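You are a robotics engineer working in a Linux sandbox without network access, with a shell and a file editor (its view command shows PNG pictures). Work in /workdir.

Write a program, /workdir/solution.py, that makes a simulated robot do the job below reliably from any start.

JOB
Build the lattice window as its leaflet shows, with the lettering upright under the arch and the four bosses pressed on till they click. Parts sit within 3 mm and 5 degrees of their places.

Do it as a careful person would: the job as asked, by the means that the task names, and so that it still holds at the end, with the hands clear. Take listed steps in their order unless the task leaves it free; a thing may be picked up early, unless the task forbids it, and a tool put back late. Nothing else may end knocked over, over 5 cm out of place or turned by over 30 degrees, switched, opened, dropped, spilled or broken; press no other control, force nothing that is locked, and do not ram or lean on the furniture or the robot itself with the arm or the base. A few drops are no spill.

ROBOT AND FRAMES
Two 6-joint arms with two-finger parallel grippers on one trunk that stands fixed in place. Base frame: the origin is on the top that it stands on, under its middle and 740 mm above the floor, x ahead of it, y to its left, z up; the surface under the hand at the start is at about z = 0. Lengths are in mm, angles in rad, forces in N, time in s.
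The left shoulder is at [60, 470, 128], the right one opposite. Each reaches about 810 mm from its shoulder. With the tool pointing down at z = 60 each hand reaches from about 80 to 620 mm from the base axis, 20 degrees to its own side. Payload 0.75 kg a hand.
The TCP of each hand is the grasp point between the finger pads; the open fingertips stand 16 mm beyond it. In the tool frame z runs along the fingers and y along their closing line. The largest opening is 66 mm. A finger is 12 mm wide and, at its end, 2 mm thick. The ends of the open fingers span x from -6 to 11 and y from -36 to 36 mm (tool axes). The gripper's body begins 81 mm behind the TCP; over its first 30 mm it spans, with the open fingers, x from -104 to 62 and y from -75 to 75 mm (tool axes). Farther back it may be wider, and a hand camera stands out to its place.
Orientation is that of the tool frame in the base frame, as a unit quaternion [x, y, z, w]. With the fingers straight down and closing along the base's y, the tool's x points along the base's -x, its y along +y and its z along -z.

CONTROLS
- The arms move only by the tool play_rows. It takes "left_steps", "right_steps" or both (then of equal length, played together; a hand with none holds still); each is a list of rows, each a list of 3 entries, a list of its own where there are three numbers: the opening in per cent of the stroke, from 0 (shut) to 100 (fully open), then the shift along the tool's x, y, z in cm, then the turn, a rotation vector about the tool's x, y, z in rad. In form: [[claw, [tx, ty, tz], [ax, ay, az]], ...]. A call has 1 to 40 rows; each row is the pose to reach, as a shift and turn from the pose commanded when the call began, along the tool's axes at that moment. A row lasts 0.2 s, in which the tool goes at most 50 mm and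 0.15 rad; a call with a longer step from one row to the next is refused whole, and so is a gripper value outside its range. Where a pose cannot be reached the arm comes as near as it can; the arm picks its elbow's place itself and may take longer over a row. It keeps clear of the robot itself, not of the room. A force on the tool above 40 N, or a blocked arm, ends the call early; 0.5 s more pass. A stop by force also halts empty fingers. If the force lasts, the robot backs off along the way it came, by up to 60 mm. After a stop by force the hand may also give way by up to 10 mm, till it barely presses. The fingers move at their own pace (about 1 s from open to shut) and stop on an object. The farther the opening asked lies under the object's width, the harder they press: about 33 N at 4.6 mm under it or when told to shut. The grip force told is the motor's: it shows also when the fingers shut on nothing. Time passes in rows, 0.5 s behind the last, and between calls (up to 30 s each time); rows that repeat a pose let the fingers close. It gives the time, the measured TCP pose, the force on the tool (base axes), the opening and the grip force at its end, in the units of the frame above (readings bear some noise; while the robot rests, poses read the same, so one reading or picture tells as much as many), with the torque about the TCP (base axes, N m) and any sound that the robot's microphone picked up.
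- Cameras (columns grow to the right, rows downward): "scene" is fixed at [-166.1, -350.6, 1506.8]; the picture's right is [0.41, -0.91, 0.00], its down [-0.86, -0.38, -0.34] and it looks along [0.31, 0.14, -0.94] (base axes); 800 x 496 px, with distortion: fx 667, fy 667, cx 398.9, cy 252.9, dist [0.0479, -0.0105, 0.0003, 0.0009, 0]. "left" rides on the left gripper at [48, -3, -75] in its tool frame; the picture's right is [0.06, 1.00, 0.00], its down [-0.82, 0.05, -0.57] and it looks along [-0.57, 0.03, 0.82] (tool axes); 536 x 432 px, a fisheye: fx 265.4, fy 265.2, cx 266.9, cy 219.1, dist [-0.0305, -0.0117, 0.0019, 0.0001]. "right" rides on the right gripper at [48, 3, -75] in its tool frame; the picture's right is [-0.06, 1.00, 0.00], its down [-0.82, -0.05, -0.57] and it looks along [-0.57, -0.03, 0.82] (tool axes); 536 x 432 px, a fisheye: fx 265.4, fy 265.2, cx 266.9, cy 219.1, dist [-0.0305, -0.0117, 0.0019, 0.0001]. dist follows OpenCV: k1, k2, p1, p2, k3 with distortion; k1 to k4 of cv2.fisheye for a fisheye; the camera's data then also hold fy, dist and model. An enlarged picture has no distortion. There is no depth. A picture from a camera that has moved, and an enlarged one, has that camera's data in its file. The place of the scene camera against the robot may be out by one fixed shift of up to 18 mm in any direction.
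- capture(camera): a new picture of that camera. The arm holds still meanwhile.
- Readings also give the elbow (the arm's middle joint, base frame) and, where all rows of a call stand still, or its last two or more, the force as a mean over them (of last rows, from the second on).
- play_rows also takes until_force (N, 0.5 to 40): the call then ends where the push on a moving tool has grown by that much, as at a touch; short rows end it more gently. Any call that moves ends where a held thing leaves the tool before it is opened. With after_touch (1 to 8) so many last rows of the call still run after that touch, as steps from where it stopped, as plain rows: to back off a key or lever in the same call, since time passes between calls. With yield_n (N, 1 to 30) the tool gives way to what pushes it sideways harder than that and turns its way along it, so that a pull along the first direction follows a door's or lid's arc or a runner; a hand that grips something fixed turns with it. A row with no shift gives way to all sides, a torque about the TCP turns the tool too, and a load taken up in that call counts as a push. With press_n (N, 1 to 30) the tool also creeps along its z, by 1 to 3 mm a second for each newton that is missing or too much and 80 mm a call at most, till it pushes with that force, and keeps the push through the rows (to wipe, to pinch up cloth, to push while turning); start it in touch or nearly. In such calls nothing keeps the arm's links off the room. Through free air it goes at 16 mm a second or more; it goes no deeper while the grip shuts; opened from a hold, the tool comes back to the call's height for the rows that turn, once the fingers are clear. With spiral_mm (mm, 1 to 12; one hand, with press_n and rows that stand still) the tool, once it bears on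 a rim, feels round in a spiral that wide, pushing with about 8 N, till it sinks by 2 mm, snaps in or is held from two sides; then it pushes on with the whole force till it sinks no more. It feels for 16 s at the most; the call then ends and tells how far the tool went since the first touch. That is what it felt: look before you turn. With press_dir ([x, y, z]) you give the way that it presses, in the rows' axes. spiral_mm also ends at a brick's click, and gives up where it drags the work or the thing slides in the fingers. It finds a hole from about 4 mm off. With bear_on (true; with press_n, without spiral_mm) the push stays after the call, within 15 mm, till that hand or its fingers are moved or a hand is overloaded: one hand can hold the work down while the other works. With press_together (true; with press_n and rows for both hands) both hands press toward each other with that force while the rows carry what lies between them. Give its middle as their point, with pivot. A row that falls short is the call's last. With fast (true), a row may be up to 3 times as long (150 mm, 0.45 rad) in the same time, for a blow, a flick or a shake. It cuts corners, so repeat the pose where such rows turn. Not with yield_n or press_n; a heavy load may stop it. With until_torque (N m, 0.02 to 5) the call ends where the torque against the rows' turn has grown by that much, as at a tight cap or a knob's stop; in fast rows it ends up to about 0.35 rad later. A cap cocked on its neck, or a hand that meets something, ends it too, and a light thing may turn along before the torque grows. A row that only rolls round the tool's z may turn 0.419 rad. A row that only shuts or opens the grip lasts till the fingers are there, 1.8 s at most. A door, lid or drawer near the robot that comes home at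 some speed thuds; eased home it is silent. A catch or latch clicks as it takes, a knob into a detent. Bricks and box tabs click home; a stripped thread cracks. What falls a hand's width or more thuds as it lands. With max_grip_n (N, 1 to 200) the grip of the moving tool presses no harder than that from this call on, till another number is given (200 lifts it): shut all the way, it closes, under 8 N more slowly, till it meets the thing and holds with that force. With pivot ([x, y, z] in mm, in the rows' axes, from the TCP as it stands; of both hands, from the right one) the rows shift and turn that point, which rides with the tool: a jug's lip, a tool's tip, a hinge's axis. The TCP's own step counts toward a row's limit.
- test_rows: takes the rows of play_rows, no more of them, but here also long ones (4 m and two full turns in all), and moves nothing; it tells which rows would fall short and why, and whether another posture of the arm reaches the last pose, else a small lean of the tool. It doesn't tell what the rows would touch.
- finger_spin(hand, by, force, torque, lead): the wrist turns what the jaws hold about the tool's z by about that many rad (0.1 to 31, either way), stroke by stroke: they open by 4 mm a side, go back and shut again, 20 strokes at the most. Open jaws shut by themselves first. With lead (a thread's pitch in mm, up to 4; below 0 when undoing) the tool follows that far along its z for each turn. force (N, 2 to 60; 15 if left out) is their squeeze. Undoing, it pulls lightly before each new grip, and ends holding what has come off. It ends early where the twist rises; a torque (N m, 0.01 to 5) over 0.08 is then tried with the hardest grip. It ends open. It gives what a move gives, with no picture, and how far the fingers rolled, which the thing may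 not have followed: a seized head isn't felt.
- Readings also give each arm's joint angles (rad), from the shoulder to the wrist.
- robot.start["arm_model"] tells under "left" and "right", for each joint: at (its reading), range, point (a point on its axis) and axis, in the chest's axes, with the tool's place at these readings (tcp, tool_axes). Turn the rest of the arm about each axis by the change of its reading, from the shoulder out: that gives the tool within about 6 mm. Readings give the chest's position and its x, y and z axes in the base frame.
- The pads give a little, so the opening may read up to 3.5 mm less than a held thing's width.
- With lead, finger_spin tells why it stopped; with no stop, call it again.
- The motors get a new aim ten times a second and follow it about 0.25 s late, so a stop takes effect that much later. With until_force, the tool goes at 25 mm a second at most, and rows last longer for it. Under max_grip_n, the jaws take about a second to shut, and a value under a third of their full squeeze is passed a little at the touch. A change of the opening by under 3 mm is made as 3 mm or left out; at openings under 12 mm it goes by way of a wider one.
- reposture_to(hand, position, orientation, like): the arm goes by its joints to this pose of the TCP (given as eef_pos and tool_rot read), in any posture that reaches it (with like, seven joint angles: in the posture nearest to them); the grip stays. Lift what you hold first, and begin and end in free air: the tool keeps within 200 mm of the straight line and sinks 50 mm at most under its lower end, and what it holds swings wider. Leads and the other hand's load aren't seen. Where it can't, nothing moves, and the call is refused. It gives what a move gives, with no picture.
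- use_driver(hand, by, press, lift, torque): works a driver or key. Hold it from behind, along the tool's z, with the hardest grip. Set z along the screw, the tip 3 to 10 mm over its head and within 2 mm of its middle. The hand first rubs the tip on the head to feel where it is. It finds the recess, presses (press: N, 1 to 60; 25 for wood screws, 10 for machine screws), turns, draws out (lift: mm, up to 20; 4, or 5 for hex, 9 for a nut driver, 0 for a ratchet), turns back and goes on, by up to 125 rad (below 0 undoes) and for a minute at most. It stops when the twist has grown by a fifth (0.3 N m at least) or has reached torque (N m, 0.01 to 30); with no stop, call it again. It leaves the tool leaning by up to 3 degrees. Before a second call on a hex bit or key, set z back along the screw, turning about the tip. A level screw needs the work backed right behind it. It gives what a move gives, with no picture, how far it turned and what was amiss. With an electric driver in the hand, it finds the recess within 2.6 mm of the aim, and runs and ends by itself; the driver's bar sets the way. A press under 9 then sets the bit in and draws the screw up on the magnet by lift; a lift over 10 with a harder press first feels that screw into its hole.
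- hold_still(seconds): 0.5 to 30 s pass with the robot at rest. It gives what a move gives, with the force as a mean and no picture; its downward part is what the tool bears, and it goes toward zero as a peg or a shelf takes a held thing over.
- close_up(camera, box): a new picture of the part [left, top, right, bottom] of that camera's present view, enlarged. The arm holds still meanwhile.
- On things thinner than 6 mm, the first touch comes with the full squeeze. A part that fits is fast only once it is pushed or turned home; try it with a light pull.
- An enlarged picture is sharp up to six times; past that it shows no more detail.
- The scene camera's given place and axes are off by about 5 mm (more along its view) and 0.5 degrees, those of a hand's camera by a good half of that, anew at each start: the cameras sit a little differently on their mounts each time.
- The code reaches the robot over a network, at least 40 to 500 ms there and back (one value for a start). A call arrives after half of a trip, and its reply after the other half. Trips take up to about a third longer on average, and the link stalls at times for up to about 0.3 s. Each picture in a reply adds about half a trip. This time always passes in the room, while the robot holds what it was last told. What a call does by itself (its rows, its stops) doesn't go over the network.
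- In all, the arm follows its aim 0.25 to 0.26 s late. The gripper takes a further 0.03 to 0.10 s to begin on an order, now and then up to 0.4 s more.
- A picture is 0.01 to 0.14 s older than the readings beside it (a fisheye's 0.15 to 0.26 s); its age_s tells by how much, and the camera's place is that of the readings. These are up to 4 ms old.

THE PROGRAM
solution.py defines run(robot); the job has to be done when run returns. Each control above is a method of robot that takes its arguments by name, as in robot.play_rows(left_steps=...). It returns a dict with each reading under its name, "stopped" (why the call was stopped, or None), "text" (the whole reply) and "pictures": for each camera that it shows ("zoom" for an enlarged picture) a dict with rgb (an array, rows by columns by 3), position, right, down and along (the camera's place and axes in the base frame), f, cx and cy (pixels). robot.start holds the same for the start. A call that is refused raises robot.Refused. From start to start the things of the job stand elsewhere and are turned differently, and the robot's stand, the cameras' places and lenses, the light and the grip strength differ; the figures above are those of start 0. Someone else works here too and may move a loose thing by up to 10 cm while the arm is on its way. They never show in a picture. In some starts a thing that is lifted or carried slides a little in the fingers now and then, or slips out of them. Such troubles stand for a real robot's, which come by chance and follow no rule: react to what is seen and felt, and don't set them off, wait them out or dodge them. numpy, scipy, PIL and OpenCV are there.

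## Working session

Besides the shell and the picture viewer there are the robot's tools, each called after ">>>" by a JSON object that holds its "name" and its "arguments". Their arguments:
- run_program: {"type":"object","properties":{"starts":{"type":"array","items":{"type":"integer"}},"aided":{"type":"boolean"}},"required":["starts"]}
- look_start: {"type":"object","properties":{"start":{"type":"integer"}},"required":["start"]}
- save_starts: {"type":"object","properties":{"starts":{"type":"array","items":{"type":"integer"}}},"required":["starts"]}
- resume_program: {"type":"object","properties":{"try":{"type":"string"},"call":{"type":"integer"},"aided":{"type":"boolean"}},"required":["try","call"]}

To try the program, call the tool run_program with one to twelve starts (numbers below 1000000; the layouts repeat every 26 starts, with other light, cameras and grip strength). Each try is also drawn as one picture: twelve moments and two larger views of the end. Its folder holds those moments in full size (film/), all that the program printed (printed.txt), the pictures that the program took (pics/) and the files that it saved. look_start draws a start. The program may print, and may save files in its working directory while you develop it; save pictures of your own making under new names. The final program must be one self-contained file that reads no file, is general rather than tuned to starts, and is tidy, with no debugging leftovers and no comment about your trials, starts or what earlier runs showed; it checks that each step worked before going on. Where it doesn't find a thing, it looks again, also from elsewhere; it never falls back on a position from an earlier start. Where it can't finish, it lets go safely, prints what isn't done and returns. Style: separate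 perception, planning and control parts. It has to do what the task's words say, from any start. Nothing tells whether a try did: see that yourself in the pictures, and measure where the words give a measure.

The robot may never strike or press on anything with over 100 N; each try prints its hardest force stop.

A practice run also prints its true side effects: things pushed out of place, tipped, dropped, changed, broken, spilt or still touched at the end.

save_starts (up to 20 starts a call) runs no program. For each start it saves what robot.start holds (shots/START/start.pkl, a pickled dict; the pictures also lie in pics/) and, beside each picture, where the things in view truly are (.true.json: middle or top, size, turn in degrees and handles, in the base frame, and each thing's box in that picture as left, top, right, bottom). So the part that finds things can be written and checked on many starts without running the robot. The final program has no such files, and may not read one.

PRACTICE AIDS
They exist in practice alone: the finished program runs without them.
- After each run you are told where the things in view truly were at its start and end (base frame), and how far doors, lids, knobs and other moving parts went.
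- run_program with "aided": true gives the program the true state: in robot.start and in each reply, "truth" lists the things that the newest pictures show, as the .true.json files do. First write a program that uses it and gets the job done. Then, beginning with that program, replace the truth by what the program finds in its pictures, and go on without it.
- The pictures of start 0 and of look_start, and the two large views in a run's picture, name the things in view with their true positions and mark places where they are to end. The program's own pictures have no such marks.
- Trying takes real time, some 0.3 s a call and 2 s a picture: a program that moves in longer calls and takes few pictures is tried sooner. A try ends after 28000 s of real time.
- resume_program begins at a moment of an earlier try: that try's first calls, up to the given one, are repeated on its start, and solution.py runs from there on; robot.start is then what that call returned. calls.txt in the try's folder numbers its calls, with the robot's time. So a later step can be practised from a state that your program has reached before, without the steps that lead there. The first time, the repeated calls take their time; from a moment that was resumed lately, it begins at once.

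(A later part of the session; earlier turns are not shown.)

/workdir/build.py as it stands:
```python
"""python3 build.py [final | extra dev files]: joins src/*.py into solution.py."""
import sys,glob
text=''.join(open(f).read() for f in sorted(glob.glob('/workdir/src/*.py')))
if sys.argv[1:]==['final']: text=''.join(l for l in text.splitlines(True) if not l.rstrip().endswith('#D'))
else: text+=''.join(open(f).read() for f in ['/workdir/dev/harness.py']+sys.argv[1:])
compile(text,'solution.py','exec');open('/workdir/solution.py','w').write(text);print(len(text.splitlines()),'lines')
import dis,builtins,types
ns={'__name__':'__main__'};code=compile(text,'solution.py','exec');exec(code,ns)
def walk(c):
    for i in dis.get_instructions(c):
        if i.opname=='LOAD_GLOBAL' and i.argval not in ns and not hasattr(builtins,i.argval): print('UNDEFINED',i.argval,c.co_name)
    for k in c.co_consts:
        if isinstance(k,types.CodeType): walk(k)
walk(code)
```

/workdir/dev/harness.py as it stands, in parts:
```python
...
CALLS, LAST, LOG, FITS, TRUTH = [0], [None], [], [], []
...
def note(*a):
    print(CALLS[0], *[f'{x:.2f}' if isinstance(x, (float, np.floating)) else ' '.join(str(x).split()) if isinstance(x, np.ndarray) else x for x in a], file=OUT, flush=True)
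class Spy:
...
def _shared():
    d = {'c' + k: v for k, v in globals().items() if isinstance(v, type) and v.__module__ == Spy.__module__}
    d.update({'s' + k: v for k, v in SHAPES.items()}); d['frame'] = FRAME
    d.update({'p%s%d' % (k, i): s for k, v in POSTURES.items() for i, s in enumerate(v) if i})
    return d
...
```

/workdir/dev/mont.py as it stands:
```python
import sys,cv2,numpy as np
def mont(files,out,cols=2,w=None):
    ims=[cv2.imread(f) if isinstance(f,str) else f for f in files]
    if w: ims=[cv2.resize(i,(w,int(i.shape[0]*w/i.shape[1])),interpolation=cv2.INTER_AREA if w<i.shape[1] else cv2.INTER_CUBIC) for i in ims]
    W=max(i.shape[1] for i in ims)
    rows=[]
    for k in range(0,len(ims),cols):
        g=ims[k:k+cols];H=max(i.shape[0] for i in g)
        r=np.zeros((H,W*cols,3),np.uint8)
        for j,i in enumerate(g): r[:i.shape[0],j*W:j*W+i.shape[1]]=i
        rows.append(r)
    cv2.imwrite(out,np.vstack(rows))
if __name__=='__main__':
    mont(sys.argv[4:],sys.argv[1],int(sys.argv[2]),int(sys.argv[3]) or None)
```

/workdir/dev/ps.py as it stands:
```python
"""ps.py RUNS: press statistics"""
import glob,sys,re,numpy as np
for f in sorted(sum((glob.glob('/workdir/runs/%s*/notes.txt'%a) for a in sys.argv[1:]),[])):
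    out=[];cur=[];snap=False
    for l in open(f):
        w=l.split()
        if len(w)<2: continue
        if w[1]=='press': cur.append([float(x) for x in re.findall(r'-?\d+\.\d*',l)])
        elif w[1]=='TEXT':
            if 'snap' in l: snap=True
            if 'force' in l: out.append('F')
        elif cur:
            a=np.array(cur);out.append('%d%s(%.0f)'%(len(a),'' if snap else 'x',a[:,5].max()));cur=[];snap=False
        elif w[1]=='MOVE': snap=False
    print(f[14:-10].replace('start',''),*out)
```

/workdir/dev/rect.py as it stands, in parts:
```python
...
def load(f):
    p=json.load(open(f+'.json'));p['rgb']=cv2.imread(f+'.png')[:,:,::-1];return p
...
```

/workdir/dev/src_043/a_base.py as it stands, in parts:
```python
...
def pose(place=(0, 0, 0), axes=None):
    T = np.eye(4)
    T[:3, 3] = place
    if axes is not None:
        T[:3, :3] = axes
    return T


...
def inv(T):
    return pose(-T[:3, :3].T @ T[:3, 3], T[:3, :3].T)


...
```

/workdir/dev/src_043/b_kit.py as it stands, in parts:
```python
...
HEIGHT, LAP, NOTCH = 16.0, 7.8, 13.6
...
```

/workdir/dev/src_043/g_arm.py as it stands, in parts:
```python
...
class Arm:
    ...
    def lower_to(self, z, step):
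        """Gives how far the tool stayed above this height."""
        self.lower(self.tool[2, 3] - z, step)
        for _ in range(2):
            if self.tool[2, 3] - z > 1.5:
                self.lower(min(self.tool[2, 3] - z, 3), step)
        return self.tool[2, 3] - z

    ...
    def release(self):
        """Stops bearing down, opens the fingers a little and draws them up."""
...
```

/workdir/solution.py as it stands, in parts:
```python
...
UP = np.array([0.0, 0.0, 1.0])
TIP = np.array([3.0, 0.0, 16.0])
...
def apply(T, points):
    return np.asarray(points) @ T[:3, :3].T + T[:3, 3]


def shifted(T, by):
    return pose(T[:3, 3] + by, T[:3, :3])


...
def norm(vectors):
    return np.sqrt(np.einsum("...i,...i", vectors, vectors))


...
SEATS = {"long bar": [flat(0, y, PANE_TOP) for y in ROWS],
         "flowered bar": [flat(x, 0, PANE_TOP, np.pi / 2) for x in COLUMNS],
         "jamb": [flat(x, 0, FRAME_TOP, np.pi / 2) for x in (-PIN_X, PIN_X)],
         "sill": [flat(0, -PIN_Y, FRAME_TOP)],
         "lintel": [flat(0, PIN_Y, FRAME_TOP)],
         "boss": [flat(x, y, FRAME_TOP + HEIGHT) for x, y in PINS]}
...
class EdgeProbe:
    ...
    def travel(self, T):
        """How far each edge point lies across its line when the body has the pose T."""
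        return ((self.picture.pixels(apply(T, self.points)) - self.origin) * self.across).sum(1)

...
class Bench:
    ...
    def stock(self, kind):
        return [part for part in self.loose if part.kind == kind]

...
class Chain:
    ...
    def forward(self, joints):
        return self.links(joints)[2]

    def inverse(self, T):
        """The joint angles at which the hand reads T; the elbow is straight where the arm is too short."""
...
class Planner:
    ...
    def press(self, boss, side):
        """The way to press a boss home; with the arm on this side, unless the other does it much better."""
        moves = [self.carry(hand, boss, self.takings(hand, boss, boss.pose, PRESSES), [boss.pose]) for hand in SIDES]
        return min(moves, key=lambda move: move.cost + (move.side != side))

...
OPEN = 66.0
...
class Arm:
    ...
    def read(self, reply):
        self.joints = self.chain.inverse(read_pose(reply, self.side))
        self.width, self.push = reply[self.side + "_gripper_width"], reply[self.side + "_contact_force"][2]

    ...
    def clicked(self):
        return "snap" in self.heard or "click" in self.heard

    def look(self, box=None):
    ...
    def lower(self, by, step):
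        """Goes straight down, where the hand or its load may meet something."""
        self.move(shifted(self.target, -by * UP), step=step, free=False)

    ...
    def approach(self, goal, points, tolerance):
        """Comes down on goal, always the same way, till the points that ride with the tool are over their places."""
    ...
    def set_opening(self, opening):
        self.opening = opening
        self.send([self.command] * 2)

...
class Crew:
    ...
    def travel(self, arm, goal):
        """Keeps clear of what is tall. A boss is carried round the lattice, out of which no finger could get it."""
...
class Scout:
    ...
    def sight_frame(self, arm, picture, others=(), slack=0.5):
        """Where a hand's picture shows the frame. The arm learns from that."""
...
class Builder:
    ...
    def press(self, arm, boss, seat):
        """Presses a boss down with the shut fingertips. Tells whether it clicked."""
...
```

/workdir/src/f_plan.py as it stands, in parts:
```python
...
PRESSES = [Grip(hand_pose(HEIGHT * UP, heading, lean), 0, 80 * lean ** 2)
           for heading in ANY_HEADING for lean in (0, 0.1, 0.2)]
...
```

```bash
cd /workdir
cat > dev/r6base.py <<'E'


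STATES = [('043_start76', 602, '366_52_103_321_-470_224@578.pkl', 'right', 3), ('043_start86', 659, '322_459_227_408_-204_86@633.pkl', 'right', 0),
          ('043_start82', 504, '416_-6_105_323_-467_228@479.pkl', 'right', 3), ('029_start61', 561, '340_457_226_127_8_46@538.pkl', 'left', 1),
          ('029_start61', 650, '316_493_226_239_2_81@626.pkl', 'right', 3), ('029_start62', 541, '234_-101_107_325_-483_229@517.pkl', 'right', 2),
          ('025_start41', 776, '405_195_83_309_-463_225.pkl', 'right', 3)]
def restore(robot):
    def when(s): return float([l.split()[1] for l in open('/workdir/runs/%s/calls.txt' % s[0]) if int(l.split()[0]) == s[1]][0])
    name, call, ck, side, seat = min((s for s in STATES if os.path.exists('/workdir/runs/%s/calls.txt' % s[0])), key=lambda s: abs(when(s) - robot.start['time']))
    spy = Spy(robot); LAST[0] = robot.start
    d = _shared(); d['robot'] = spy
    class U(pickle.Unpickler):
        def persistent_load(s, k): return d[k]
    b, _ = U(open('/workdir/dev/ck/' + ck, 'rb')).load(); CALLS[0] = call
    e = [e for e in pickle.load(open('/workdir/runs/%s/log.pkl' % name, 'rb'))[0] if e['call'] <= call]
    for s, arm in b.crew.arms.items():
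        last = [x for x in e if x['side'] == s][-1]
        arm.read(robot.start); arm.aim, arm.sense, arm.command = last['aim'], last['sense'], arm.chain.forward(last['cmd'])
        note('restored', name, s, (arm.joints - last['q']) * 1e3)
    arm = b.crew.arms[side]; arm.opening = OPEN; arm.heard = ''
    return b, arm, b.bench.stock('boss')[0], SEATS['boss'][seat]
def tell(arm, where):
    arm.look([200, 110, 336, 220])
    for t in TRUTH[-1][1] or ():
        if 'boss' in t['name'] and norm(np.array(t['centre'][:2]) - where[:2, 3]) < 20: note(' TRUE', t['centre'], t['yaw'], t['tilt'])
def run(robot):
    try:
        b, arm, boss, seat = restore(robot)
        experiment(b, arm, boss, seat)
    except Exception:
        note(traceback.format_exc())
    pickle.dump((LOG, FITS), open('log.pkl', 'wb'))
def get_over(b, arm, boss, seat):
    boss.pose = b.bench.frame @ seat
    move = b.planner.press(boss, arm.side)
    b.crew.travel(arm, shifted(boss.pose @ move.grip.tool, 35 * UP))
    touch = b.scout.sight_frame(arm, arm.look(), [(boss.shape, boss.pose)]) @ seat @ move.grip.tool
    arm.set_opening(0)
    arm.approach(shifted(touch, 6 * UP), TIP[None], 0.7)
    return touch
def say(arm, touch): note('  press', apply(arm.tool, TIP) - apply(touch, TIP), LAST[0][arm.side + '_contact_force'], 'aim', (arm.target - touch)[:3, 3], 'dq', (arm.chain.inverse(arm.command) - arm.joints) * 1e3)
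E
cat > dev/r6.py <<'E'
def experiment(b, arm, boss, seat):
    touch = get_over(b, arm, boss, seat)
    tell(arm, touch)
    with suppress(Mishap):
        while not arm.clicked() and arm.push < 34 and (touch - arm.target)[2, 3] < 55:
            arm.lower(4, 2.5); say(arm, touch); tell(arm, touch)
    arm.move(shifted(touch, 6 * UP), step=6); tell(arm, touch)
E
python3 build.py dev/r6base.py dev/r6.py; ls runs/043_start76 runs/029_start61 runs/025_start41
```

```text
2394 lines
runs/025_start41:
calls.txt
film.png
log.pkl
notes.txt
own
printed.txt
solution.py

runs/029_start61:
calls.txt
film
film.png
log.pkl
notes.txt
own
pics
printed.txt
solution.py

runs/043_start76:
calls.txt
film
film.png
log.pkl
notes.txt
own
pics
printed.txt
solution.py
```

>>> {"name": "resume_program", "arguments": {"try": "043_start76", "call": 602, "aided": true}}

```text
start 76: the program ran to its end; ended at 1066 s after 20 calls; force stops 0; side effects: none; picture: runs/046_start76/film.png
truly, at the start (base frame, mm): long lattice bar middle [223.0, 386.0, 8.0], turned -91.0 degrees; long lattice bar middle [59.0, 193.0, 8.0], turned -34.0 degrees; long lattice bar middle [288.0, 412.0, 8.0], turned 90.0 degrees; flowered lattice bar middle [255.0, -140.0, 8.0], turned 0.0 degrees; flowered lattice bar middle [403.0, -5.0, 8.0], turned 84.0 degrees; flowered lattice bar middle [297.0, -275.0, 8.0], turned -9.0 degrees; flowered lattice bar middle [492.0, -272.0, 8.0], turned -35.0 degrees; window jamb middle [167.0, -333.0, 8.0], turned 6.0 degrees; window jamb middle [273.0, -488.0, 8.0], turned 39.0 degrees; window sill middle [369.0, 395.0, 8.0], turned 79.0 degrees; arched lintel middle [489.0, 437.0, 8.0], turned 93.0 degrees; corner boss middle [388.0, -150.0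, 8.0], turned 1.0 degrees; corner boss middle [325.0, -192.0, 8.0], turned -123.0 degrees; corner boss middle [327.0, -101.0, 8.0], turned -9.0 degrees; corner boss middle [141.0, -164.0, 8.0], turned 6.0 degrees; window frame middle [270.0, 50.0, 24.0], turned -90.0 degrees
truly, at the end (base frame, mm): long lattice bar middle [308.0, 51.0, 14.0], turned -90.0 degrees; long lattice bar middle [270.0, 51.0, 14.0], turned -90.0 degrees; long lattice bar middle [232.0, 51.0, 14.0], turned 90.0 degrees; flowered lattice bar middle [269.0, -6.0, 14.0], turned 0.0 degrees; flowered lattice bar middle [270.0, 109.0, 14.0], turned 180.0 degrees; flowered lattice bar middle [269.0, 32.0, 14.0], turned 0.0 degrees; flowered lattice bar middle [270.0, 70.0, 14.0], turned -180.0 degrees; window jamb middle [270.0, 154.0, 30.0], turned -180.0 degrees; window jamb middle [270.0, -51.0, 30.0], turned 0.0 degrees; window sill middle [187.0, 51.0, 30.0], turned -90.0 degrees; arched lintel middle [366.0, 52.0, 30.0], turned -90.0 degrees; corner boss middle [388.0, -150.0, 8.0], turned 1.0 degrees; corner boss middle [354.0, -52.0, 47.0], turned -112.0 degrees; corner boss middle [324.0, -141.0, 8.0], turned -20.0 degrees; corner boss middle [141.0, -164.0, 8.0], turned 6.0 degrees; window frame middle [270.0, 51.0, 24.0], turned -90.0 degrees
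```

```bash
cd /workdir; cut -c1-170 runs/046_start76/notes.txt; python3 dev/mont.py dev/a.jpg 4 400 $(ls runs/046_start76/own/*.png | sort -V | tail -n +2)
```

```text
602 restored 043_start76 left [-0. -0.4 0.3 -0. -0. 2. ]
602 restored 043_start76 right [-0.7 1.3 -2.9 1. 3.3 -0.8]
604   frame 0.70 438.94 [-0.5 -0.2 0.4 0.4 0.8 4.2]
606    appr [-2.3 1. ] 2.49 -2.40 -2.40 [ 6. 4.1 1. -3.1 -0.2 10.7]
607    appr [-1.3 0.9] 1.56 -0.50 -0.50 [ 2.6 0.2 1.3 1. -1.7 1.9]
608    appr [1. 1.1] 1.49 1.56 1.56 [ 1.2 0.9 -6.9 -4. 1.9 4.1]
609    appr [0.6 0.7] 0.93 0.60 0.60 [-0.6 2.9 -7. 1. 4. 0.4]
610  TRUE [354.0, -52.0, 48.0] -111.00 0
611   press [-0.1 0.1 2.4] [4.1, 6.3, 10.7] aim [0. 0. 2.] dq [ 1.9 11.3 9.8 5.1 -6.3 -8.7]
612  TRUE [354.0, -52.0, 48.0] -111.00 0
613   press [0.1 0.4 2.4] [8.5, 9.5, 15.6] aim [ 0. 0. -2.] dq [ 2.4 17.8 12. 3.8 -9.5 -8. ]
614  TRUE [354.0, -52.0, 48.0] -111.00 0
615   press [0.1 0.5 2.4] [5.7, 7.4, 19.5] aim [ 0. 0. -6.] dq [ 2.1 25.3 12.6 4.2 -13.1 -6.6]
616  TRUE [354.0, -52.0, 48.0] -111.00 0
617   press [0.2 0.7 2.2] [3.9, 6.2, 21.2] aim [ 0. 0. -10.] dq [ 2.1 34.3 10. 4. -12.4 -6.7]
618  TRUE [354.0, -51.0, 48.0] -111.00 2
619    TEXT heard: snap
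619   press [0.4 1.8 1.4] [2.6, 4.1, 23.1] aim [ 0. 0.1 -14. ] dq [ 1.1 37.2 15.8 4.4 -16.7 -7.9]
620  TRUE [354.0, -52.0, 47.0] -112.00 1
622  TRUE [354.0, -52.0, 47.0] -112.00 0
```

View /workdir/dev/a.jpg

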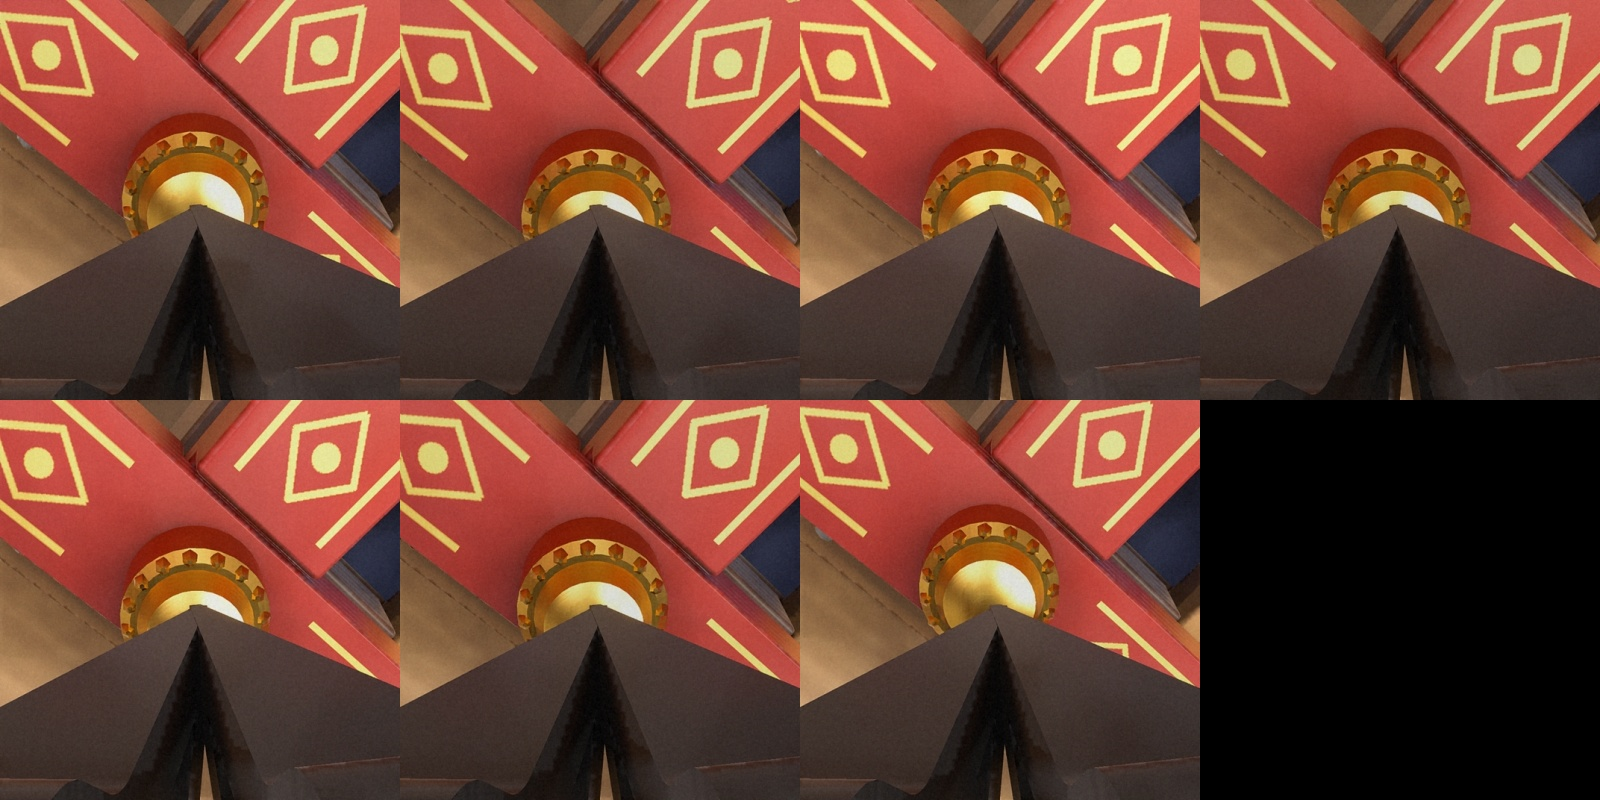

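```bash
cd /workdir && python3 dev/ps.py 01 020 021 024 025; grep -n "def press" -A26 dev/src_025/h_job.py | head -40
```

```text
010_1 7(34)
011_0
011_11
011_2
011_24
012_26
012_31
012_32
012_50
013_26
013_31 4(17) 6(20) 5(22)
013_32 4(17) 5(20) 4(26)
013_50 4(18) 3(19) F 4x(34) 5(22)
014_26
015_26
016_26
017_26 F F F F F
018_26
019_27 6(23) 5(18) 4(18)
019_28 5(19)
019_29 3(15) 4(16) 5(30) F 16x(39)
019_30 5(16) 5(16)
019_33 F F F F F F
019_34 5(20) 4(16)
019_35 6(20) 6(18) 4(21)
019_36 7(21) 6(23) 5(19) F
020_36
021_3 5(20) 6(20)
021_33
021_5 6(19) 6(17) 5(17)
021_8
024_5
025_37 4(24) 5(19)
025_38
025_39 4(18) 6(20) 4(18)
025_40 8(22) 4(16) 4(18)
025_41 4(16) 3(18) 5(24) F 18x(39) F 17x(38) F
025_42 5(18) 4(16)
025_43 4(16) 3(17) 5(18)
025_44 4(15) 8(20)
293:    def press(self, arm, boss, seat):
294-        """Presses a boss down with the shut fingertips, harder and harder. Tells whether it clicked."""
295-        for _ in range(3):
296-            boss.pose = self.bench.frame @ seat
297-            move = self.planner.press(boss, arm.side)
298-            if arm.clicked() or move.grip is None:
299-                break
300-            arm = self.crew.use(move.side)
301-            arm.opening, arm.heard = OPEN, ""
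302-            self.planner.avoid(arm.side, boss.pose @ move.grip.tool)
303-            self.crew.travel(arm, shifted(boss.pose @ move.grip.tool, 35 * UP))
304-            touch = self.scout.sight_frame(arm, arm.look(), [(boss.shape, boss.pose)]) @ seat @ move.grip.tool
305-            arm.set_opening(0)
306-            arm.approach(shifted(touch, 6 * UP), TIP[None], 0.7)
307-            with suppress(Mishap):
308-                while not arm.clicked() and (touch - arm.target)[2, 3] < 40 and (touch - arm.tool)[2, 3] < 5:
309-                    arm.lower(2.5, 2.5)
310-                    note('  press', apply(arm.tool, TIP) - apply(touch, TIP), LAST[0][arm.side + '_contact_force'])  #D
311-            arm.move(shifted(touch, 15 * UP), step=6)
312-        return arm.clicked()
313-
314-    def insert(self, arm, move):
315-        """Puts the held part in its seat. If it stays on the rim it counts as loose, and is taken off again."""
316-        part, seat, arm.heard = move.part, inv(self.bench.frame) @ move.goal, ""
317-        part.pose = self.lower_into(arm, seat)
318-        arm.release()
319-        arm.opening = OPEN
```

>>> {"name": "resume_program", "arguments": {"try": "025_start41", "call": 776, "aided": true}}

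```text
start 41: the program ran to its end; ended at 1750 s after 31 calls; force stops 0; side effects: none; picture: runs/047_start41/film.png
truly, at the start (base frame, mm): long lattice bar middle [219.0, 385.0, 8.0], turned -77.0 degrees; long lattice bar middle [276.0, 409.0, 8.0], turned -89.0 degrees; long lattice bar middle [101.0, 269.0, 8.0], turned 84.0 degrees; flowered lattice bar middle [152.0, 42.0, 8.0], turned 79.0 degrees; flowered lattice bar middle [302.0, -107.0, 8.0], turned 144.0 degrees; flowered lattice bar middle [479.0, -326.0, 8.0], turned -16.0 degrees; flowered lattice bar middle [367.0, -215.0, 8.0], turned 2.0 degrees; window jamb middle [103.0, -251.0, 8.0], turned -131.0 degrees; window jamb middle [371.0, -451.0, 8.0], turned -141.0 degrees; window sill middle [371.0, 379.0, 8.0], turned -90.0 degrees; arched lintel middle [508.0, 400.0, 8.0], turned -84.0 degrees; corner boss middle [448.0, 167.0, 8.0], turned 168.0 degrees; corner boss middle [453.0, 80.0, 8.0], turned 124.0 degrees; corner boss middle [602.0, -221.0, 8.0], turned -172.0 degrees; corner boss middle [427.0, -110.0, 8.0], turned -160.0 degrees; window frame middle [320.0, 100.0, 24.0], turned -90.0 degrees
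truly, at the end (base frame, mm): long lattice bar middle [359.0, 101.0, 14.0], turned -90.0 degrees; long lattice bar middle [321.0, 101.0, 14.0], turned -90.0 degrees; long lattice bar middle [283.0, 100.0, 14.0], turned 90.0 degrees; flowered lattice bar middle [321.0, 119.0, 14.0], turned -180.0 degrees; flowered lattice bar middle [321.0, 157.0, 14.0], turned 0.0 degrees; flowered lattice bar middle [321.0, 82.0, 14.0], turned -180.0 degrees; flowered lattice bar middle [321.0, 44.0, 14.0], turned -180.0 degrees; window jamb middle [320.0, 203.0, 30.0], turned 0.0 degrees; window jamb middle [321.0, -3.0, 30.0], turned -180.0 degrees; window sill middle [237.0, 100.0, 30.0], turned -89.0 degrees; arched lintel middle [417.0, 100.0, 30.0], turned -90.0 degrees; corner boss middle [404.0, 204.0, 47.0], turned -67.0 degrees; corner boss middle [236.0, 203.0, 47.0], turned 157.0 degrees; corner boss middle [405.0, -2.0, 48.0], turned 160.0 degrees; corner boss middle [237.0, -3.0, 47.0], turned -133.0 degrees; window frame middle [321.0, 101.0, 24.0], turned -90.0 degrees
```

```bash
cd /workdir; grep -v appr runs/047_start41/notes.txt | cut -c1-150
```

```text
776 restored 025_start41 left [-1.7 -1.3 2.3 0. -1.1 0.3]
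776 restored 025_start41 right [ 0.2 1.3 -3.6 -0. 2.3 0.1]
778   frame 0.61 496.35 [0.2 0.5 0.5 0.9 0.1 5.3]
787  TRUE [405.0, -2.0, 48.0] 162.00 0
788   press [-0.7 0.5 2. ] [4.3, 5.5, 5.2] aim [ 0. -0. 2.] dq [ 1.3 14. 1.5 -9.5 -2.8 2. ]
789  TRUE [405.0, -2.0, 48.0] 162.00 0
790   press [-0.1 1.5 1.7] [11.4, 15.1, 14.0] aim [ 0.1 -0. -2. ] dq [ 0.7 16. 9.8 -7.9 -6.9 1.4]
791  TRUE [405.0, -2.0, 48.0] 162.00 0
792   press [-0. 1.6 1.7] [8.8, 12.4, 15.7] aim [ 0.1 -0. -6. ] dq [ 1.5 22. 11.5 -10.4 -10.9 2.5]
793  TRUE [405.0, -2.0, 48.0] 162.00 1
794   press [0.4 2.1 1.6] [2.9, 4.0, 15.8] aim [ 0.1 -0. -10. ] dq [ 0.8 23.9 20.8 -8.2 -18.7 1.8]
795  TRUE [405.0, -2.0, 48.0] 162.00 5
796   press [0.6 2.2 1.5] [6.1, 8.4, 21.0] aim [ 0.1 -0. -14. ] dq [ 1. 34. 14.4 -8.4 -15.1 2.8]
797  TRUE [405.0, -2.0, 47.0] 162.00 6
798   press [0.6 2.2 1.5] [3.3, 4.8, 22.2] aim [ 0.1 -0. -18. ] dq [ 1.2 39.4 17.6 -9.1 -20.8 3.2]
799  TRUE [405.0, -2.0, 47.0] 162.00 6
800   press [0.6 2.2 1.4] [1.0, 1.9, 26.0] aim [ 0.1 -0. -22. ] dq [ 1.2 41.8 26.1 -9.2 -31.8 3.3]
801  TRUE [405.0, -2.0, 47.0] 162.00 6
802   press [0.6 2.3 1.4] [-5.5, -8.8, 26.7] aim [ 0.1 -0. -26. ] dq [ 1.1 49.4 24.8 -8.8 -33.7 3.2]
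803  TRUE [405.0, -2.0, 47.0] 162.00 6
804   press [0.7 2.3 1.4] [0.4, 0.2, 34.1] aim [ 0.1 -0. -30. ] dq [ 0.9 57.2 23.3 -8.3 -35.5 3.1]
805  TRUE [405.0, -2.0, 47.0] 162.00 6
807  TRUE [405.0, -2.0, 48.0] 160.00 0
```

```bash
cd /workdir; python3 dev/mont.py dev/a.jpg 4 330 runs/047_start41/own/{787,789,791,793,795,797,805,807}.png
```

```text
(no output)
```

View /workdir/dev/a.jpg

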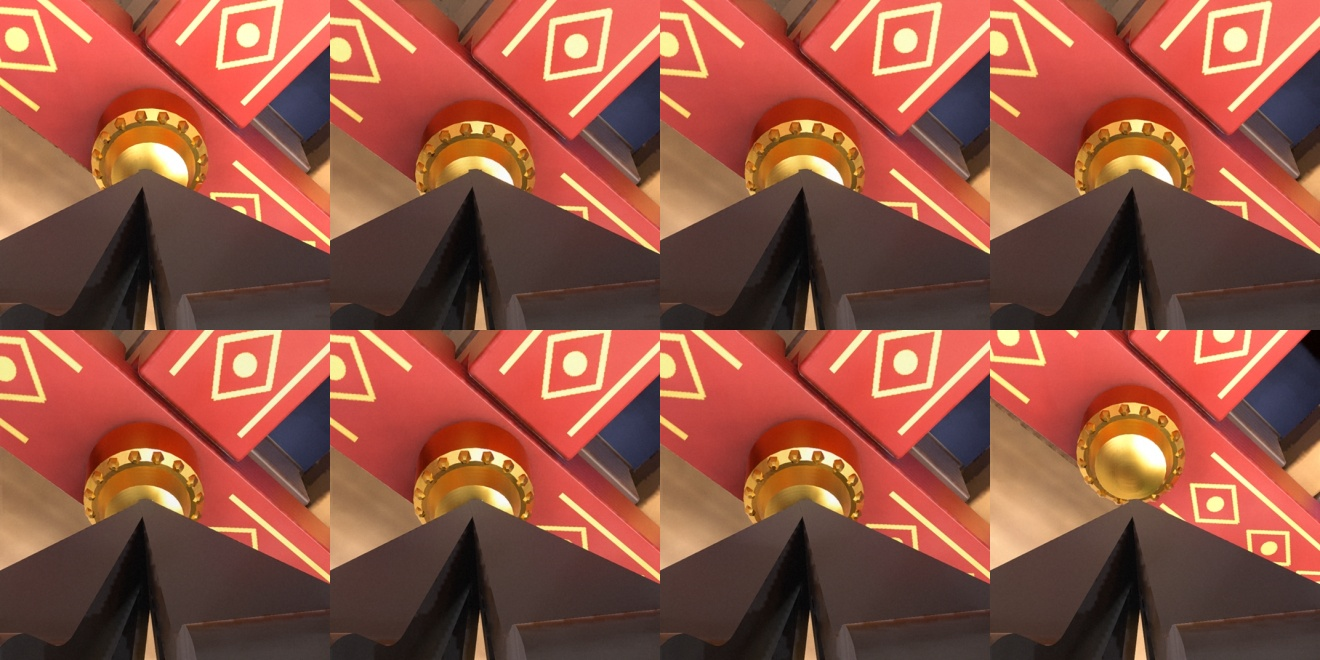

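```bash
cd /workdir && sed -n 88,135p src/f_plan.py; cat > dev/r6.py <<'E'
def experiment(b, arm, boss, seat):
    boss.pose = b.bench.frame @ seat
    move = b.planner.press(boss, arm.side)
    b.crew.travel(arm, shifted(boss.pose @ move.grip.tool, 35 * UP))
    place = b.scout.sight_frame(arm, arm.look(), [(boss.shape, boss.pose)]) @ seat
    touch = shifted(place @ move.grip.tool, (4 - HEIGHT) * UP)
    arm.set_opening(34)
    arm.approach(shifted(touch, 20 * UP), TIP[None], 1.5)
    arm.lower_to(touch[2, 3], 6)
    arm.set_opening(0); note('width', arm.width)
    say(arm, touch); tell(arm, touch)
    with suppress(Mishap):
        while not arm.clicked() and arm.push < 34 and (touch - arm.target)[2, 3] < 55:
            arm.lower(4, 2.5); say(arm, touch); tell(arm, touch)
    arm.release(); tell(arm, touch)
E
python3 build.py dev/r6base.py dev/r6.py
```

```text
@dataclass
class Move:
    """One arm takes a part to a goal: to a seat, to where the other arm then takes it, or to a spot on the table."""
    cost: float
    side: str = None
    part: Part = None
    grip: Grip = None
    goal: np.ndarray = None
    seat: int = None
    then: "Move" = None


ANY_HEADING = np.arange(16) * np.pi / 8

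# The ways to stand the shut fingertips on a boss. A leaning hand would push sideways and jam it on its pin.
PRESSES = [Grip(hand_pose(HEIGHT * UP, heading, lean), 0, 80 * lean ** 2)
           for heading in ANY_HEADING for lean in (0, 0.1, 0.2)]


# The places along each wooden part at which the fingers may take it, and what each costs.
HOLDS = {"long bar": {0: 0, 38: 1.5, 76: 7}, "flowered bar": {19: 0, 55: 3}, "jamb": {0: 0, 25: 1, 50: 4},
         "sill": {0: 0, 25: 1, 50: 4}, "lintel": {0: 0, 63: 5}}
# How far the hand may lean back to seat a part, or just to fetch it out of a corner, and what that costs.
SEATING_LEANS = {0: 0, 0.15: 0.35, 0.28: 1.2, 0.4: 2.4}
LEANS = {**SEATING_LEANS, 0.55: 4.5, -0.2: 2.5, -0.4: 3.5, -0.55: 4.5}


def section(shape, x):
    """The middle and the width of a shape across its length, at this place along it."""
    (body, T), = shape.bodies(np.eye(4))
    across = [apply(T, corner)[1] for box in body.boxes if box[0, 0] < x < box[0, 1]
              for corner in itertools.product(*box)]
    return (min(across) + max(across)) / 2, np.ptp(across) + 0.3


def grips_of(part, leans=LEANS):
    holds = holds_round(part) if part.kind == "boss" else holds_along(part)
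    weight = 1.7 if part.kind == "boss" else 1
    grips = [Grip(hand_pose(tip + 4 * abs(lean) * UP, heading, lean), width, cost + weight * leans[lean])
             for tip, heading, width, cost in holds for lean in leans]
    if part.kind == "boss" and part.tipped:
        middle = apply(part.shape.place, 4.5 * UP)
        grips += [Grip(hand_pose(middle, -np.pi / 2, -lean) @ pose(4 * UP), 22, lean) for lean in (0.1, 0.4, 0.7)]
    return grips


def holds_along(part):
    """Yields the place of the fingertips, the hand's heading, the width and the cost of each hold on a wooden part."""
2402 lines
```

>>> {"name": "resume_program", "arguments": {"try": "025_start41", "call": 776, "aided": true}}

```text
start 41: the program ran to its end; ended at 1745 s after 33 calls; force stops 1, the hardest at 47 N; side effects: none; picture: runs/048_start41/film.png
truly, at the start (base frame, mm): long lattice bar middle [219.0, 385.0, 8.0], turned -77.0 degrees; long lattice bar middle [276.0, 409.0, 8.0], turned -89.0 degrees; long lattice bar middle [101.0, 269.0, 8.0], turned 84.0 degrees; flowered lattice bar middle [152.0, 42.0, 8.0], turned 79.0 degrees; flowered lattice bar middle [302.0, -107.0, 8.0], turned 144.0 degrees; flowered lattice bar middle [479.0, -326.0, 8.0], turned -16.0 degrees; flowered lattice bar middle [367.0, -215.0, 8.0], turned 2.0 degrees; window jamb middle [103.0, -251.0, 8.0], turned -131.0 degrees; window jamb middle [371.0, -451.0, 8.0], turned -141.0 degrees; window sill middle [371.0, 379.0, 8.0], turned -90.0 degrees; arched lintel middle [508.0, 400.0, 8.0], turned -84.0 degrees; corner boss middle [448.0, 167.0, 8.0], turned 168.0 degrees; corner boss middle [453.0, 80.0, 8.0], turned 124.0 degrees; corner boss middle [602.0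, -221.0, 8.0], turned -172.0 degrees; corner boss middle [427.0, -110.0, 8.0], turned -160.0 degrees; window frame middle [320.0, 100.0, 24.0], turned -90.0 degrees
truly, at the end (base frame, mm): long lattice bar middle [359.0, 101.0, 14.0], turned -90.0 degrees; long lattice bar middle [321.0, 101.0, 14.0], turned -90.0 degrees; long lattice bar middle [283.0, 100.0, 14.0], turned 90.0 degrees; flowered lattice bar middle [321.0, 119.0, 14.0], turned -180.0 degrees; flowered lattice bar middle [321.0, 157.0, 14.0], turned 0.0 degrees; flowered lattice bar middle [321.0, 82.0, 14.0], turned -180.0 degrees; flowered lattice bar middle [321.0, 44.0, 14.0], turned -180.0 degrees; window jamb middle [320.0, 203.0, 30.0], turned 0.0 degrees; window jamb middle [321.0, -3.0, 30.0], turned -180.0 degrees; window sill middle [237.0, 100.0, 30.0], turned -89.0 degrees; arched lintel middle [417.0, 101.0, 30.0], turned -89.0 degrees; corner boss middle [404.0, 204.0, 47.0], turned -67.0 degrees; corner boss middle [236.0, 203.0, 47.0], turned 157.0 degrees; corner boss middle [405.0, -2.0, 48.0], turned 158.0 degrees; corner boss middle [237.0, -3.0, 47.0], turned -133.0 degrees; window frame middle [321.0, 101.0, 24.0], turned -90.0 degrees
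```

```bash
cd /workdir; grep -v appr runs/048_start41/notes.txt | cut -c1-150
```

```text
776 restored 025_start41 left [-1.2 -0.3 1.5 -0.1 0.8 0.8]
776 restored 025_start41 right [ 0.2 0.7 -1.3 -0.1 0.6 0.2]
778   frame 0.61 496.17 [0.2 0.4 0.6 0.6 0.1 4.9]
783 width 20.50
783   press [-0.2 1. 1. ] [-6.3, -9.9, 1.3] aim [ 0. -0. 2.] dq [ 1.7 10.6 6.2 0.4 -5.3 -0.3]
784  TRUE [405.0, -2.0, 48.0] 156.00 1
785   press [0. 1.1 0.6] [10.3, 13.1, 14.7] aim [ 0.1 -0. -2. ] dq [ 2.1 14.4 11. -0.3 -11.1 0.3]
786  TRUE [405.0, -2.0, 48.0] 156.00 0
787   press [0.2 1.2 0.5] [9.9, 13.3, 15.3] aim [ 0.1 -0. -6. ] dq [ 2.3 24.4 4.8 -0.6 -7.6 3.2]
788  TRUE [405.0, -2.0, 48.0] 157.00 0
789   press [0.5 1.3 0.1] [7.5, 8.2, 18.1] aim [ 0.1 -0. -10. ] dq [ 2.2 26.9 11.9 0.6 -15.7 0.4]
790  TRUE [405.0, -2.0, 48.0] 157.00 0
791   press [ 0.9 1.6 -0.6] [7.0, 8.4, 18.8] aim [ 0.1 -0. -14. ] dq [ 2.4 32. 13.2 0.9 -17.5 1.4]
792  TRUE [405.0, -2.0, 48.0] 157.00 0
793   press [ 1.3 2.1 -1.7] [7.3, 6.2, 20.7] aim [ 0.1 -0. -18. ] dq [ 2.2 35.9 15.3 1.4 -19. 1.1]
794  TRUE [405.0, -2.0, 48.0] 158.00 0
795   press [ 1.6 2.5 -2.3] [-0.4, -1.7, 20.5] aim [ 0.1 -0. -22. ] dq [ 1.6 43.2 12.5 3. -17.4 0.2]
796  TRUE [405.0, -2.0, 48.0] 158.00 0
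797   press [ 2.1 2.7 -3.4] [3.7, 1.7, 23.9] aim [ 0.1 -0. -26. ] dq [ 2.4 46.2 16.3 2.3 -21.5 1.1]
798  TRUE [405.0, -2.0, 48.0] 158.00 0
799   press [ 2.1 2.9 -3.4] [1.5, 0.0, 28.6] aim [ 0.1 -0. -30. ] dq [ 2.5 52.1 18.4 1.6 -26.8 1.4]
800  TRUE [405.0, -2.0, 48.0] 158.00 0
801   press [ 2.1 2.9 -3.5] [2.5, 2.6, 30.8] aim [ 0.2 -0. -34. ] dq [ 2.3 60.3 15.8 2. -27.9 1.2]
802  TRUE [405.0, -2.0, 48.0] 158.00 0
803   press [ 2.1 3. -3.5] [-2.9, -6.2, 32.8] aim [ 0.2 -0. -38. ] dq [ 2.2 63.7 23. 2. -38.4 1.2]
804  TRUE [405.0, -2.0, 48.0] 158.00 0
805    TEXT stopped in row 3 (right hand): the force on the tool passed its limit at 47 N (the readings are from after the stop); the commanded pose i
809  TRUE [405.0, -2.0, 48.0] 158.00 0
```

```bash
cd /workdir; cat > dev/r6.py <<'E'
def experiment(b, arm, boss, seat):
    boss.pose = b.bench.frame @ seat
    move = b.planner.press(boss, arm.side)
    b.crew.travel(arm, shifted(boss.pose @ move.grip.tool, 35 * UP))
    place = b.scout.sight_frame(arm, arm.look(), [(boss.shape, boss.pose)]) @ seat
    touch = shifted(place @ move.grip.tool, (9 - HEIGHT) * UP)
    note('lean', np.arccos(-touch[2, 2]))
    arm.set_opening(16.5); note('width', arm.width)
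    arm.approach(shifted(touch, 12 * UP), TIP[None], 0.7)
    say(arm, touch); tell(arm, touch)
    with suppress(Mishap):
        while not arm.clicked() and arm.push < 30 and (touch - arm.target)[2, 3] < 55:
            arm.lower(4, 2.5); say(arm, touch); tell(arm, touch)
    arm.move(shifted(touch, 12 * UP), step=6); tell(arm, touch)
E
python3 build.py dev/r6base.py dev/r6.py
```

```text
2401 lines
```

>>> {"name": "resume_program", "arguments": {"try": "025_start41", "call": 776, "aided": true}}

```text
start 41: the program ran to its end; ended at 1748 s after 30 calls; force stops 0; side effects: none; picture: runs/049_start41/film.png
truly, at the start (base frame, mm): long lattice bar middle [219.0, 385.0, 8.0], turned -77.0 degrees; long lattice bar middle [276.0, 409.0, 8.0], turned -89.0 degrees; long lattice bar middle [101.0, 269.0, 8.0], turned 84.0 degrees; flowered lattice bar middle [152.0, 42.0, 8.0], turned 79.0 degrees; flowered lattice bar middle [302.0, -107.0, 8.0], turned 144.0 degrees; flowered lattice bar middle [479.0, -326.0, 8.0], turned -16.0 degrees; flowered lattice bar middle [367.0, -215.0, 8.0], turned 2.0 degrees; window jamb middle [103.0, -251.0, 8.0], turned -131.0 degrees; window jamb middle [371.0, -451.0, 8.0], turned -141.0 degrees; window sill middle [371.0, 379.0, 8.0], turned -90.0 degrees; arched lintel middle [508.0, 400.0, 8.0], turned -84.0 degrees; corner boss middle [448.0, 167.0, 8.0], turned 168.0 degrees; corner boss middle [453.0, 80.0, 8.0], turned 124.0 degrees; corner boss middle [602.0, -221.0, 8.0], turned -172.0 degrees; corner boss middle [427.0, -110.0, 8.0], turned -160.0 degrees; window frame middle [320.0, 100.0, 24.0], turned -90.0 degrees
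truly, at the end (base frame, mm): long lattice bar middle [359.0, 101.0, 14.0], turned -90.0 degrees; long lattice bar middle [321.0, 100.0, 14.0], turned -90.0 degrees; long lattice bar middle [283.0, 100.0, 14.0], turned 90.0 degrees; flowered lattice bar middle [321.0, 119.0, 14.0], turned -180.0 degrees; flowered lattice bar middle [321.0, 157.0, 14.0], turned 0.0 degrees; flowered lattice bar middle [321.0, 82.0, 14.0], turned -180.0 degrees; flowered lattice bar middle [321.0, 44.0, 14.0], turned -180.0 degrees; window jamb middle [320.0, 203.0, 30.0], turned 0.0 degrees; window jamb middle [321.0, -3.0, 30.0], turned -180.0 degrees; window sill middle [237.0, 100.0, 30.0], turned -89.0 degrees; arched lintel middle [417.0, 100.0, 30.0], turned -89.0 degrees; corner boss middle [404.0, 204.0, 47.0], turned -67.0 degrees; corner boss middle [236.0, 203.0, 47.0], turned 157.0 degrees; corner boss middle [405.0, -2.0, 47.0], turned 164.0 degrees; corner boss middle [237.0, -3.0, 47.0], turned -133.0 degrees; window frame middle [321.0, 101.0, 24.0], turned -90.0 degrees
```

```bash
cd /workdir; grep -v appr runs/049_start41/notes.txt | cut -c1-150
```

```text
776 restored 025_start41 left [-1.2 -0.3 1.5 -0.1 0.8 0.8]
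776 restored 025_start41 right [ 0.2 0.7 -1.3 -0.1 0.6 0.2]
778   frame 0.61 496.17 [0.2 0.4 0.6 0.6 0.1 4.9]
778 lean 0.10
779 width 16.30
786   press [ 0. 0.1 13.2] [1.9, 0.9, 4.4] aim [ 0. -0. 12.] dq [ 2.4 12.5 5.7 -10.3 -5.8 6.8]
787  TRUE [405.0, -2.0, 48.0] 164.00 0
788   press [0.6 0.4 9.6] [3.1, 4.8, 4.5] aim [ 0. -0. 8.] dq [ 2.4 9.8 14.7 -8.9 -11.4 9.4]
789  TRUE [405.0, -2.0, 48.0] 164.00 0
790   press [0. 0.1 4.2] [6.0, 6.4, 5.3] aim [ 0.1 -0. 4. ] dq [ 2.2 11.3 7.3 -10. -7.1 7.5]
791  TRUE [405.0, -2.0, 48.0] 163.00 0
792   press [0.4 0.5 2.7] [3.9, 6.9, 8.4] aim [ 0.1 -0. -0. ] dq [ 2. 11.1 16. -8.9 -13.9 7.3]
793  TRUE [405.0, -2.0, 48.0] 163.00 0
794   press [0.5 0.7 2.5] [9.4, 11.6, 16.1] aim [ 0.1 -0. -4. ] dq [ 0.8 21.3 9. -5.9 -9.3 -0.5]
795  TRUE [405.0, -2.0, 48.0] 163.00 0
796   press [0.6 0.7 2.5] [7.0, 9.7, 19.2] aim [ 0.1 -0. -8. ] dq [ 0.7 28.3 8.6 -5.5 -11.5 -0.6]
797  TRUE [405.0, -2.0, 48.0] 163.00 0
798   press [0.5 0.8 2.5] [-3.0, -2.8, 17.3] aim [ 0.1 -0. -12. ] dq [ 0.4 35.8 7.6 -5. -13.5 -0.9]
799  TRUE [405.0, -2.0, 48.0] 163.00 0
800   press [0.5 0.8 2.5] [2.8, 3.0, 24.2] aim [ 0.1 -0. -16. ] dq [ 1. 39.5 14. -6.8 -22.6 0. ]
801  TRUE [405.0, -2.0, 48.0] 163.00 0
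802   press [0.5 0.7 2.5] [0.1, 1.3, 26.8] aim [ 0.1 -0. -20. ] dq [ 0.9 47.5 12.2 -6.4 -24.3 -0. ]
803  TRUE [405.0, -2.0, 48.0] 163.00 0
804    TEXT heard: snap
804   press [0.3 0.5 1.7] [-4.8, -6.8, 25.8] aim [ 0.1 -0. -24. ] dq [ 0.8 51.6 15.2 -6.3 -31.4 -1.9]
805  TRUE [405.0, -2.0, 47.0] 164.00 0
806    TEXT stopped in row 5 (right hand): the held thing left the tool; the commanded pose is now the measured one
806 Traceback (most recent call last):
  File "solution.py", line 2375, in run
    experiment(b, arm, boss, seat)
    ~~~~~~~~~~^^^^^^^^^^^^^^^^^^^^
  File "solution.py", line 2401, in experiment
    arm.move(shifted(touch, 12 * UP), step=6); tell(arm, touch)
    ~~~~~~~~^^^^^^^^^^^^^^^^^^^^^^^^^^^^^^^^^
  File "solution.py", line 1703, in move
    self.follow([T for a, b in zip(stations, stations[1:]) for T in sweep(self.chain, a, b, step)], free)
    ~~~~~~~~~~~^^^^^^^^^^^^^^^^^^^^^^^^^^^^^^^^^^^^^^^^^^^^^^^^^^^^^^^^^^^^^^^^^^^^^^^^^^^^^^^^^^^^^^^^^^
  File "solution.py", line 1684, in follow
    self.play(commands[1:])
    ~~~~~~~~~^^^^^^^^^^^^^^
  File "solution.py", line 1660, in play
    self.send(call)
    ~~~~~~~~~^^^^^^
  File "solution.py", line 2258, in send
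    try: return _send(s, c, **k)
                ~~~~~^^^^^^^^^^^
  File "solution.py", line 1648, in send
    raise Mishap(f"the {self.side} arm was stopped: {reply['stopped']}")
<run_path>.Mishap: the right arm was stopped: stopped in row 5 (right hand): the held thing left the tool; the commanded pose is now the measured one
```

```bash
cd /workdir; cat > dev/r6.py <<'E'
def tilt_of(arm, where):
    arm.look([200, 110, 336, 220])
    return [t['tilt'] for t in TRUTH[-1][1] or () if 'boss' in t['name'] and norm(np.array(t['centre'][:2]) - where[:2, 3]) < 20]
def experiment(b, arm, boss, seat):
    boss.pose = b.bench.frame @ seat
    move = b.planner.press(boss, arm.side)
    b.crew.travel(arm, shifted(boss.pose @ move.grip.tool, 35 * UP))
    place = b.scout.sight_frame(arm, arm.look(), [(boss.shape, boss.pose)]) @ seat
    k = [i for i, g in enumerate(PRESSES) if np.allclose(g.tool, move.grip.tool)][0]
    for kk, dx, dy in [(k, -4.5, 0), (k, -3, 0), (k, -1.5, 0), (k, 1.5, 0), (k, 3, 0), (k, 4.5, 0), (k, 0, -3), (k, 0, -1.5), (k, 0, 1.5), (k, 0, 3),
                       (k + 1, -3, 0), (k + 1, -1.5, 0), (k + 1, 0, 0), (k + 1, 1.5, 0), (k + 1, 3, 0)]:
        centre = shifted(place @ PRESSES[kk].tool, (9 - HEIGHT) * UP)
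        touch = centre @ pose((dx, dy, 0))
        arm.set_opening(16.5)
        arm.approach(shifted(touch, 12 * UP), TIP[None], 0.7)
        with suppress(Mishap):
            arm.lower(12, 2.5); first = (inv(centre) @ arm.tool)[:3, :3] @ TIP + (inv(centre) @ arm.tool)[:3, 3] - TIP
            arm.lower(12, 2.5); arm.lower(0.1, 2.5)
            last = (inv(centre) @ arm.tool)[:3, :3] @ TIP + (inv(centre) @ arm.tool)[:3, 3] - TIP
            note('lean', np.arccos(-touch[2, 2]), dx, dy, first, last, 'w', arm.width, 'F', arm.push, 'tilt', tilt_of(arm, touch))
        arm.release()
        if arm.clicked(): break
E
python3 build.py dev/r6base.py dev/r6.py
```

```text
2409 lines
```

>>> {"name": "resume_program", "arguments": {"try": "025_start41", "call": 776, "aided": true}}

```text
start 41: the program ran to its end; ended at 1734 s after 15 calls; force stops 0; side effects: none; picture: runs/050_start41/film.png
truly, at the start (base frame, mm): long lattice bar middle [219.0, 385.0, 8.0], turned -77.0 degrees; long lattice bar middle [276.0, 409.0, 8.0], turned -89.0 degrees; long lattice bar middle [101.0, 269.0, 8.0], turned 84.0 degrees; flowered lattice bar middle [152.0, 42.0, 8.0], turned 79.0 degrees; flowered lattice bar middle [302.0, -107.0, 8.0], turned 144.0 degrees; flowered lattice bar middle [479.0, -326.0, 8.0], turned -16.0 degrees; flowered lattice bar middle [367.0, -215.0, 8.0], turned 2.0 degrees; window jamb middle [103.0, -251.0, 8.0], turned -131.0 degrees; window jamb middle [371.0, -451.0, 8.0], turned -141.0 degrees; window sill middle [371.0, 379.0, 8.0], turned -90.0 degrees; arched lintel middle [508.0, 400.0, 8.0], turned -84.0 degrees; corner boss middle [448.0, 167.0, 8.0], turned 168.0 degrees; corner boss middle [453.0,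 80.0, 8.0], turned 124.0 degrees; corner boss middle [602.0, -221.0, 8.0], turned -172.0 degrees; corner boss middle [427.0, -110.0, 8.0], turned -160.0 degrees; window frame middle [320.0, 100.0, 24.0], turned -90.0 degrees
truly, at the end (base frame, mm): long lattice bar middle [359.0, 101.0, 14.0], turned -90.0 degrees; long lattice bar middle [321.0, 100.0, 14.0], turned -90.0 degrees; long lattice bar middle [283.0, 100.0, 14.0], turned 90.0 degrees; flowered lattice bar middle [321.0, 119.0, 14.0], turned -180.0 degrees; flowered lattice bar middle [321.0, 157.0, 14.0], turned 0.0 degrees; flowered lattice bar middle [321.0, 82.0, 14.0], turned -180.0 degrees; flowered lattice bar middle [321.0, 44.0, 14.0], turned -180.0 degrees; window jamb middle [320.0, 203.0, 30.0], turned 0.0 degrees; window jamb middle [321.0, -3.0, 30.0], turned -180.0 degrees; window sill middle [237.0, 99.0, 30.0], turned -89.0 degrees; arched lintel middle [417.0, 100.0, 30.0], turned -89.0 degrees; corner boss middle [404.0, 204.0, 47.0], turned -67.0 degrees; corner boss middle [236.0, 203.0, 47.0], turned 157.0 degrees; corner boss middle [405.0, -2.0, 47.0], turned 163.0 degrees; corner boss middle [237.0, -3.0, 47.0], turned -133.0 degrees; window frame middle [321.0, 101.0, 24.0], turned -90.0 degrees
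```

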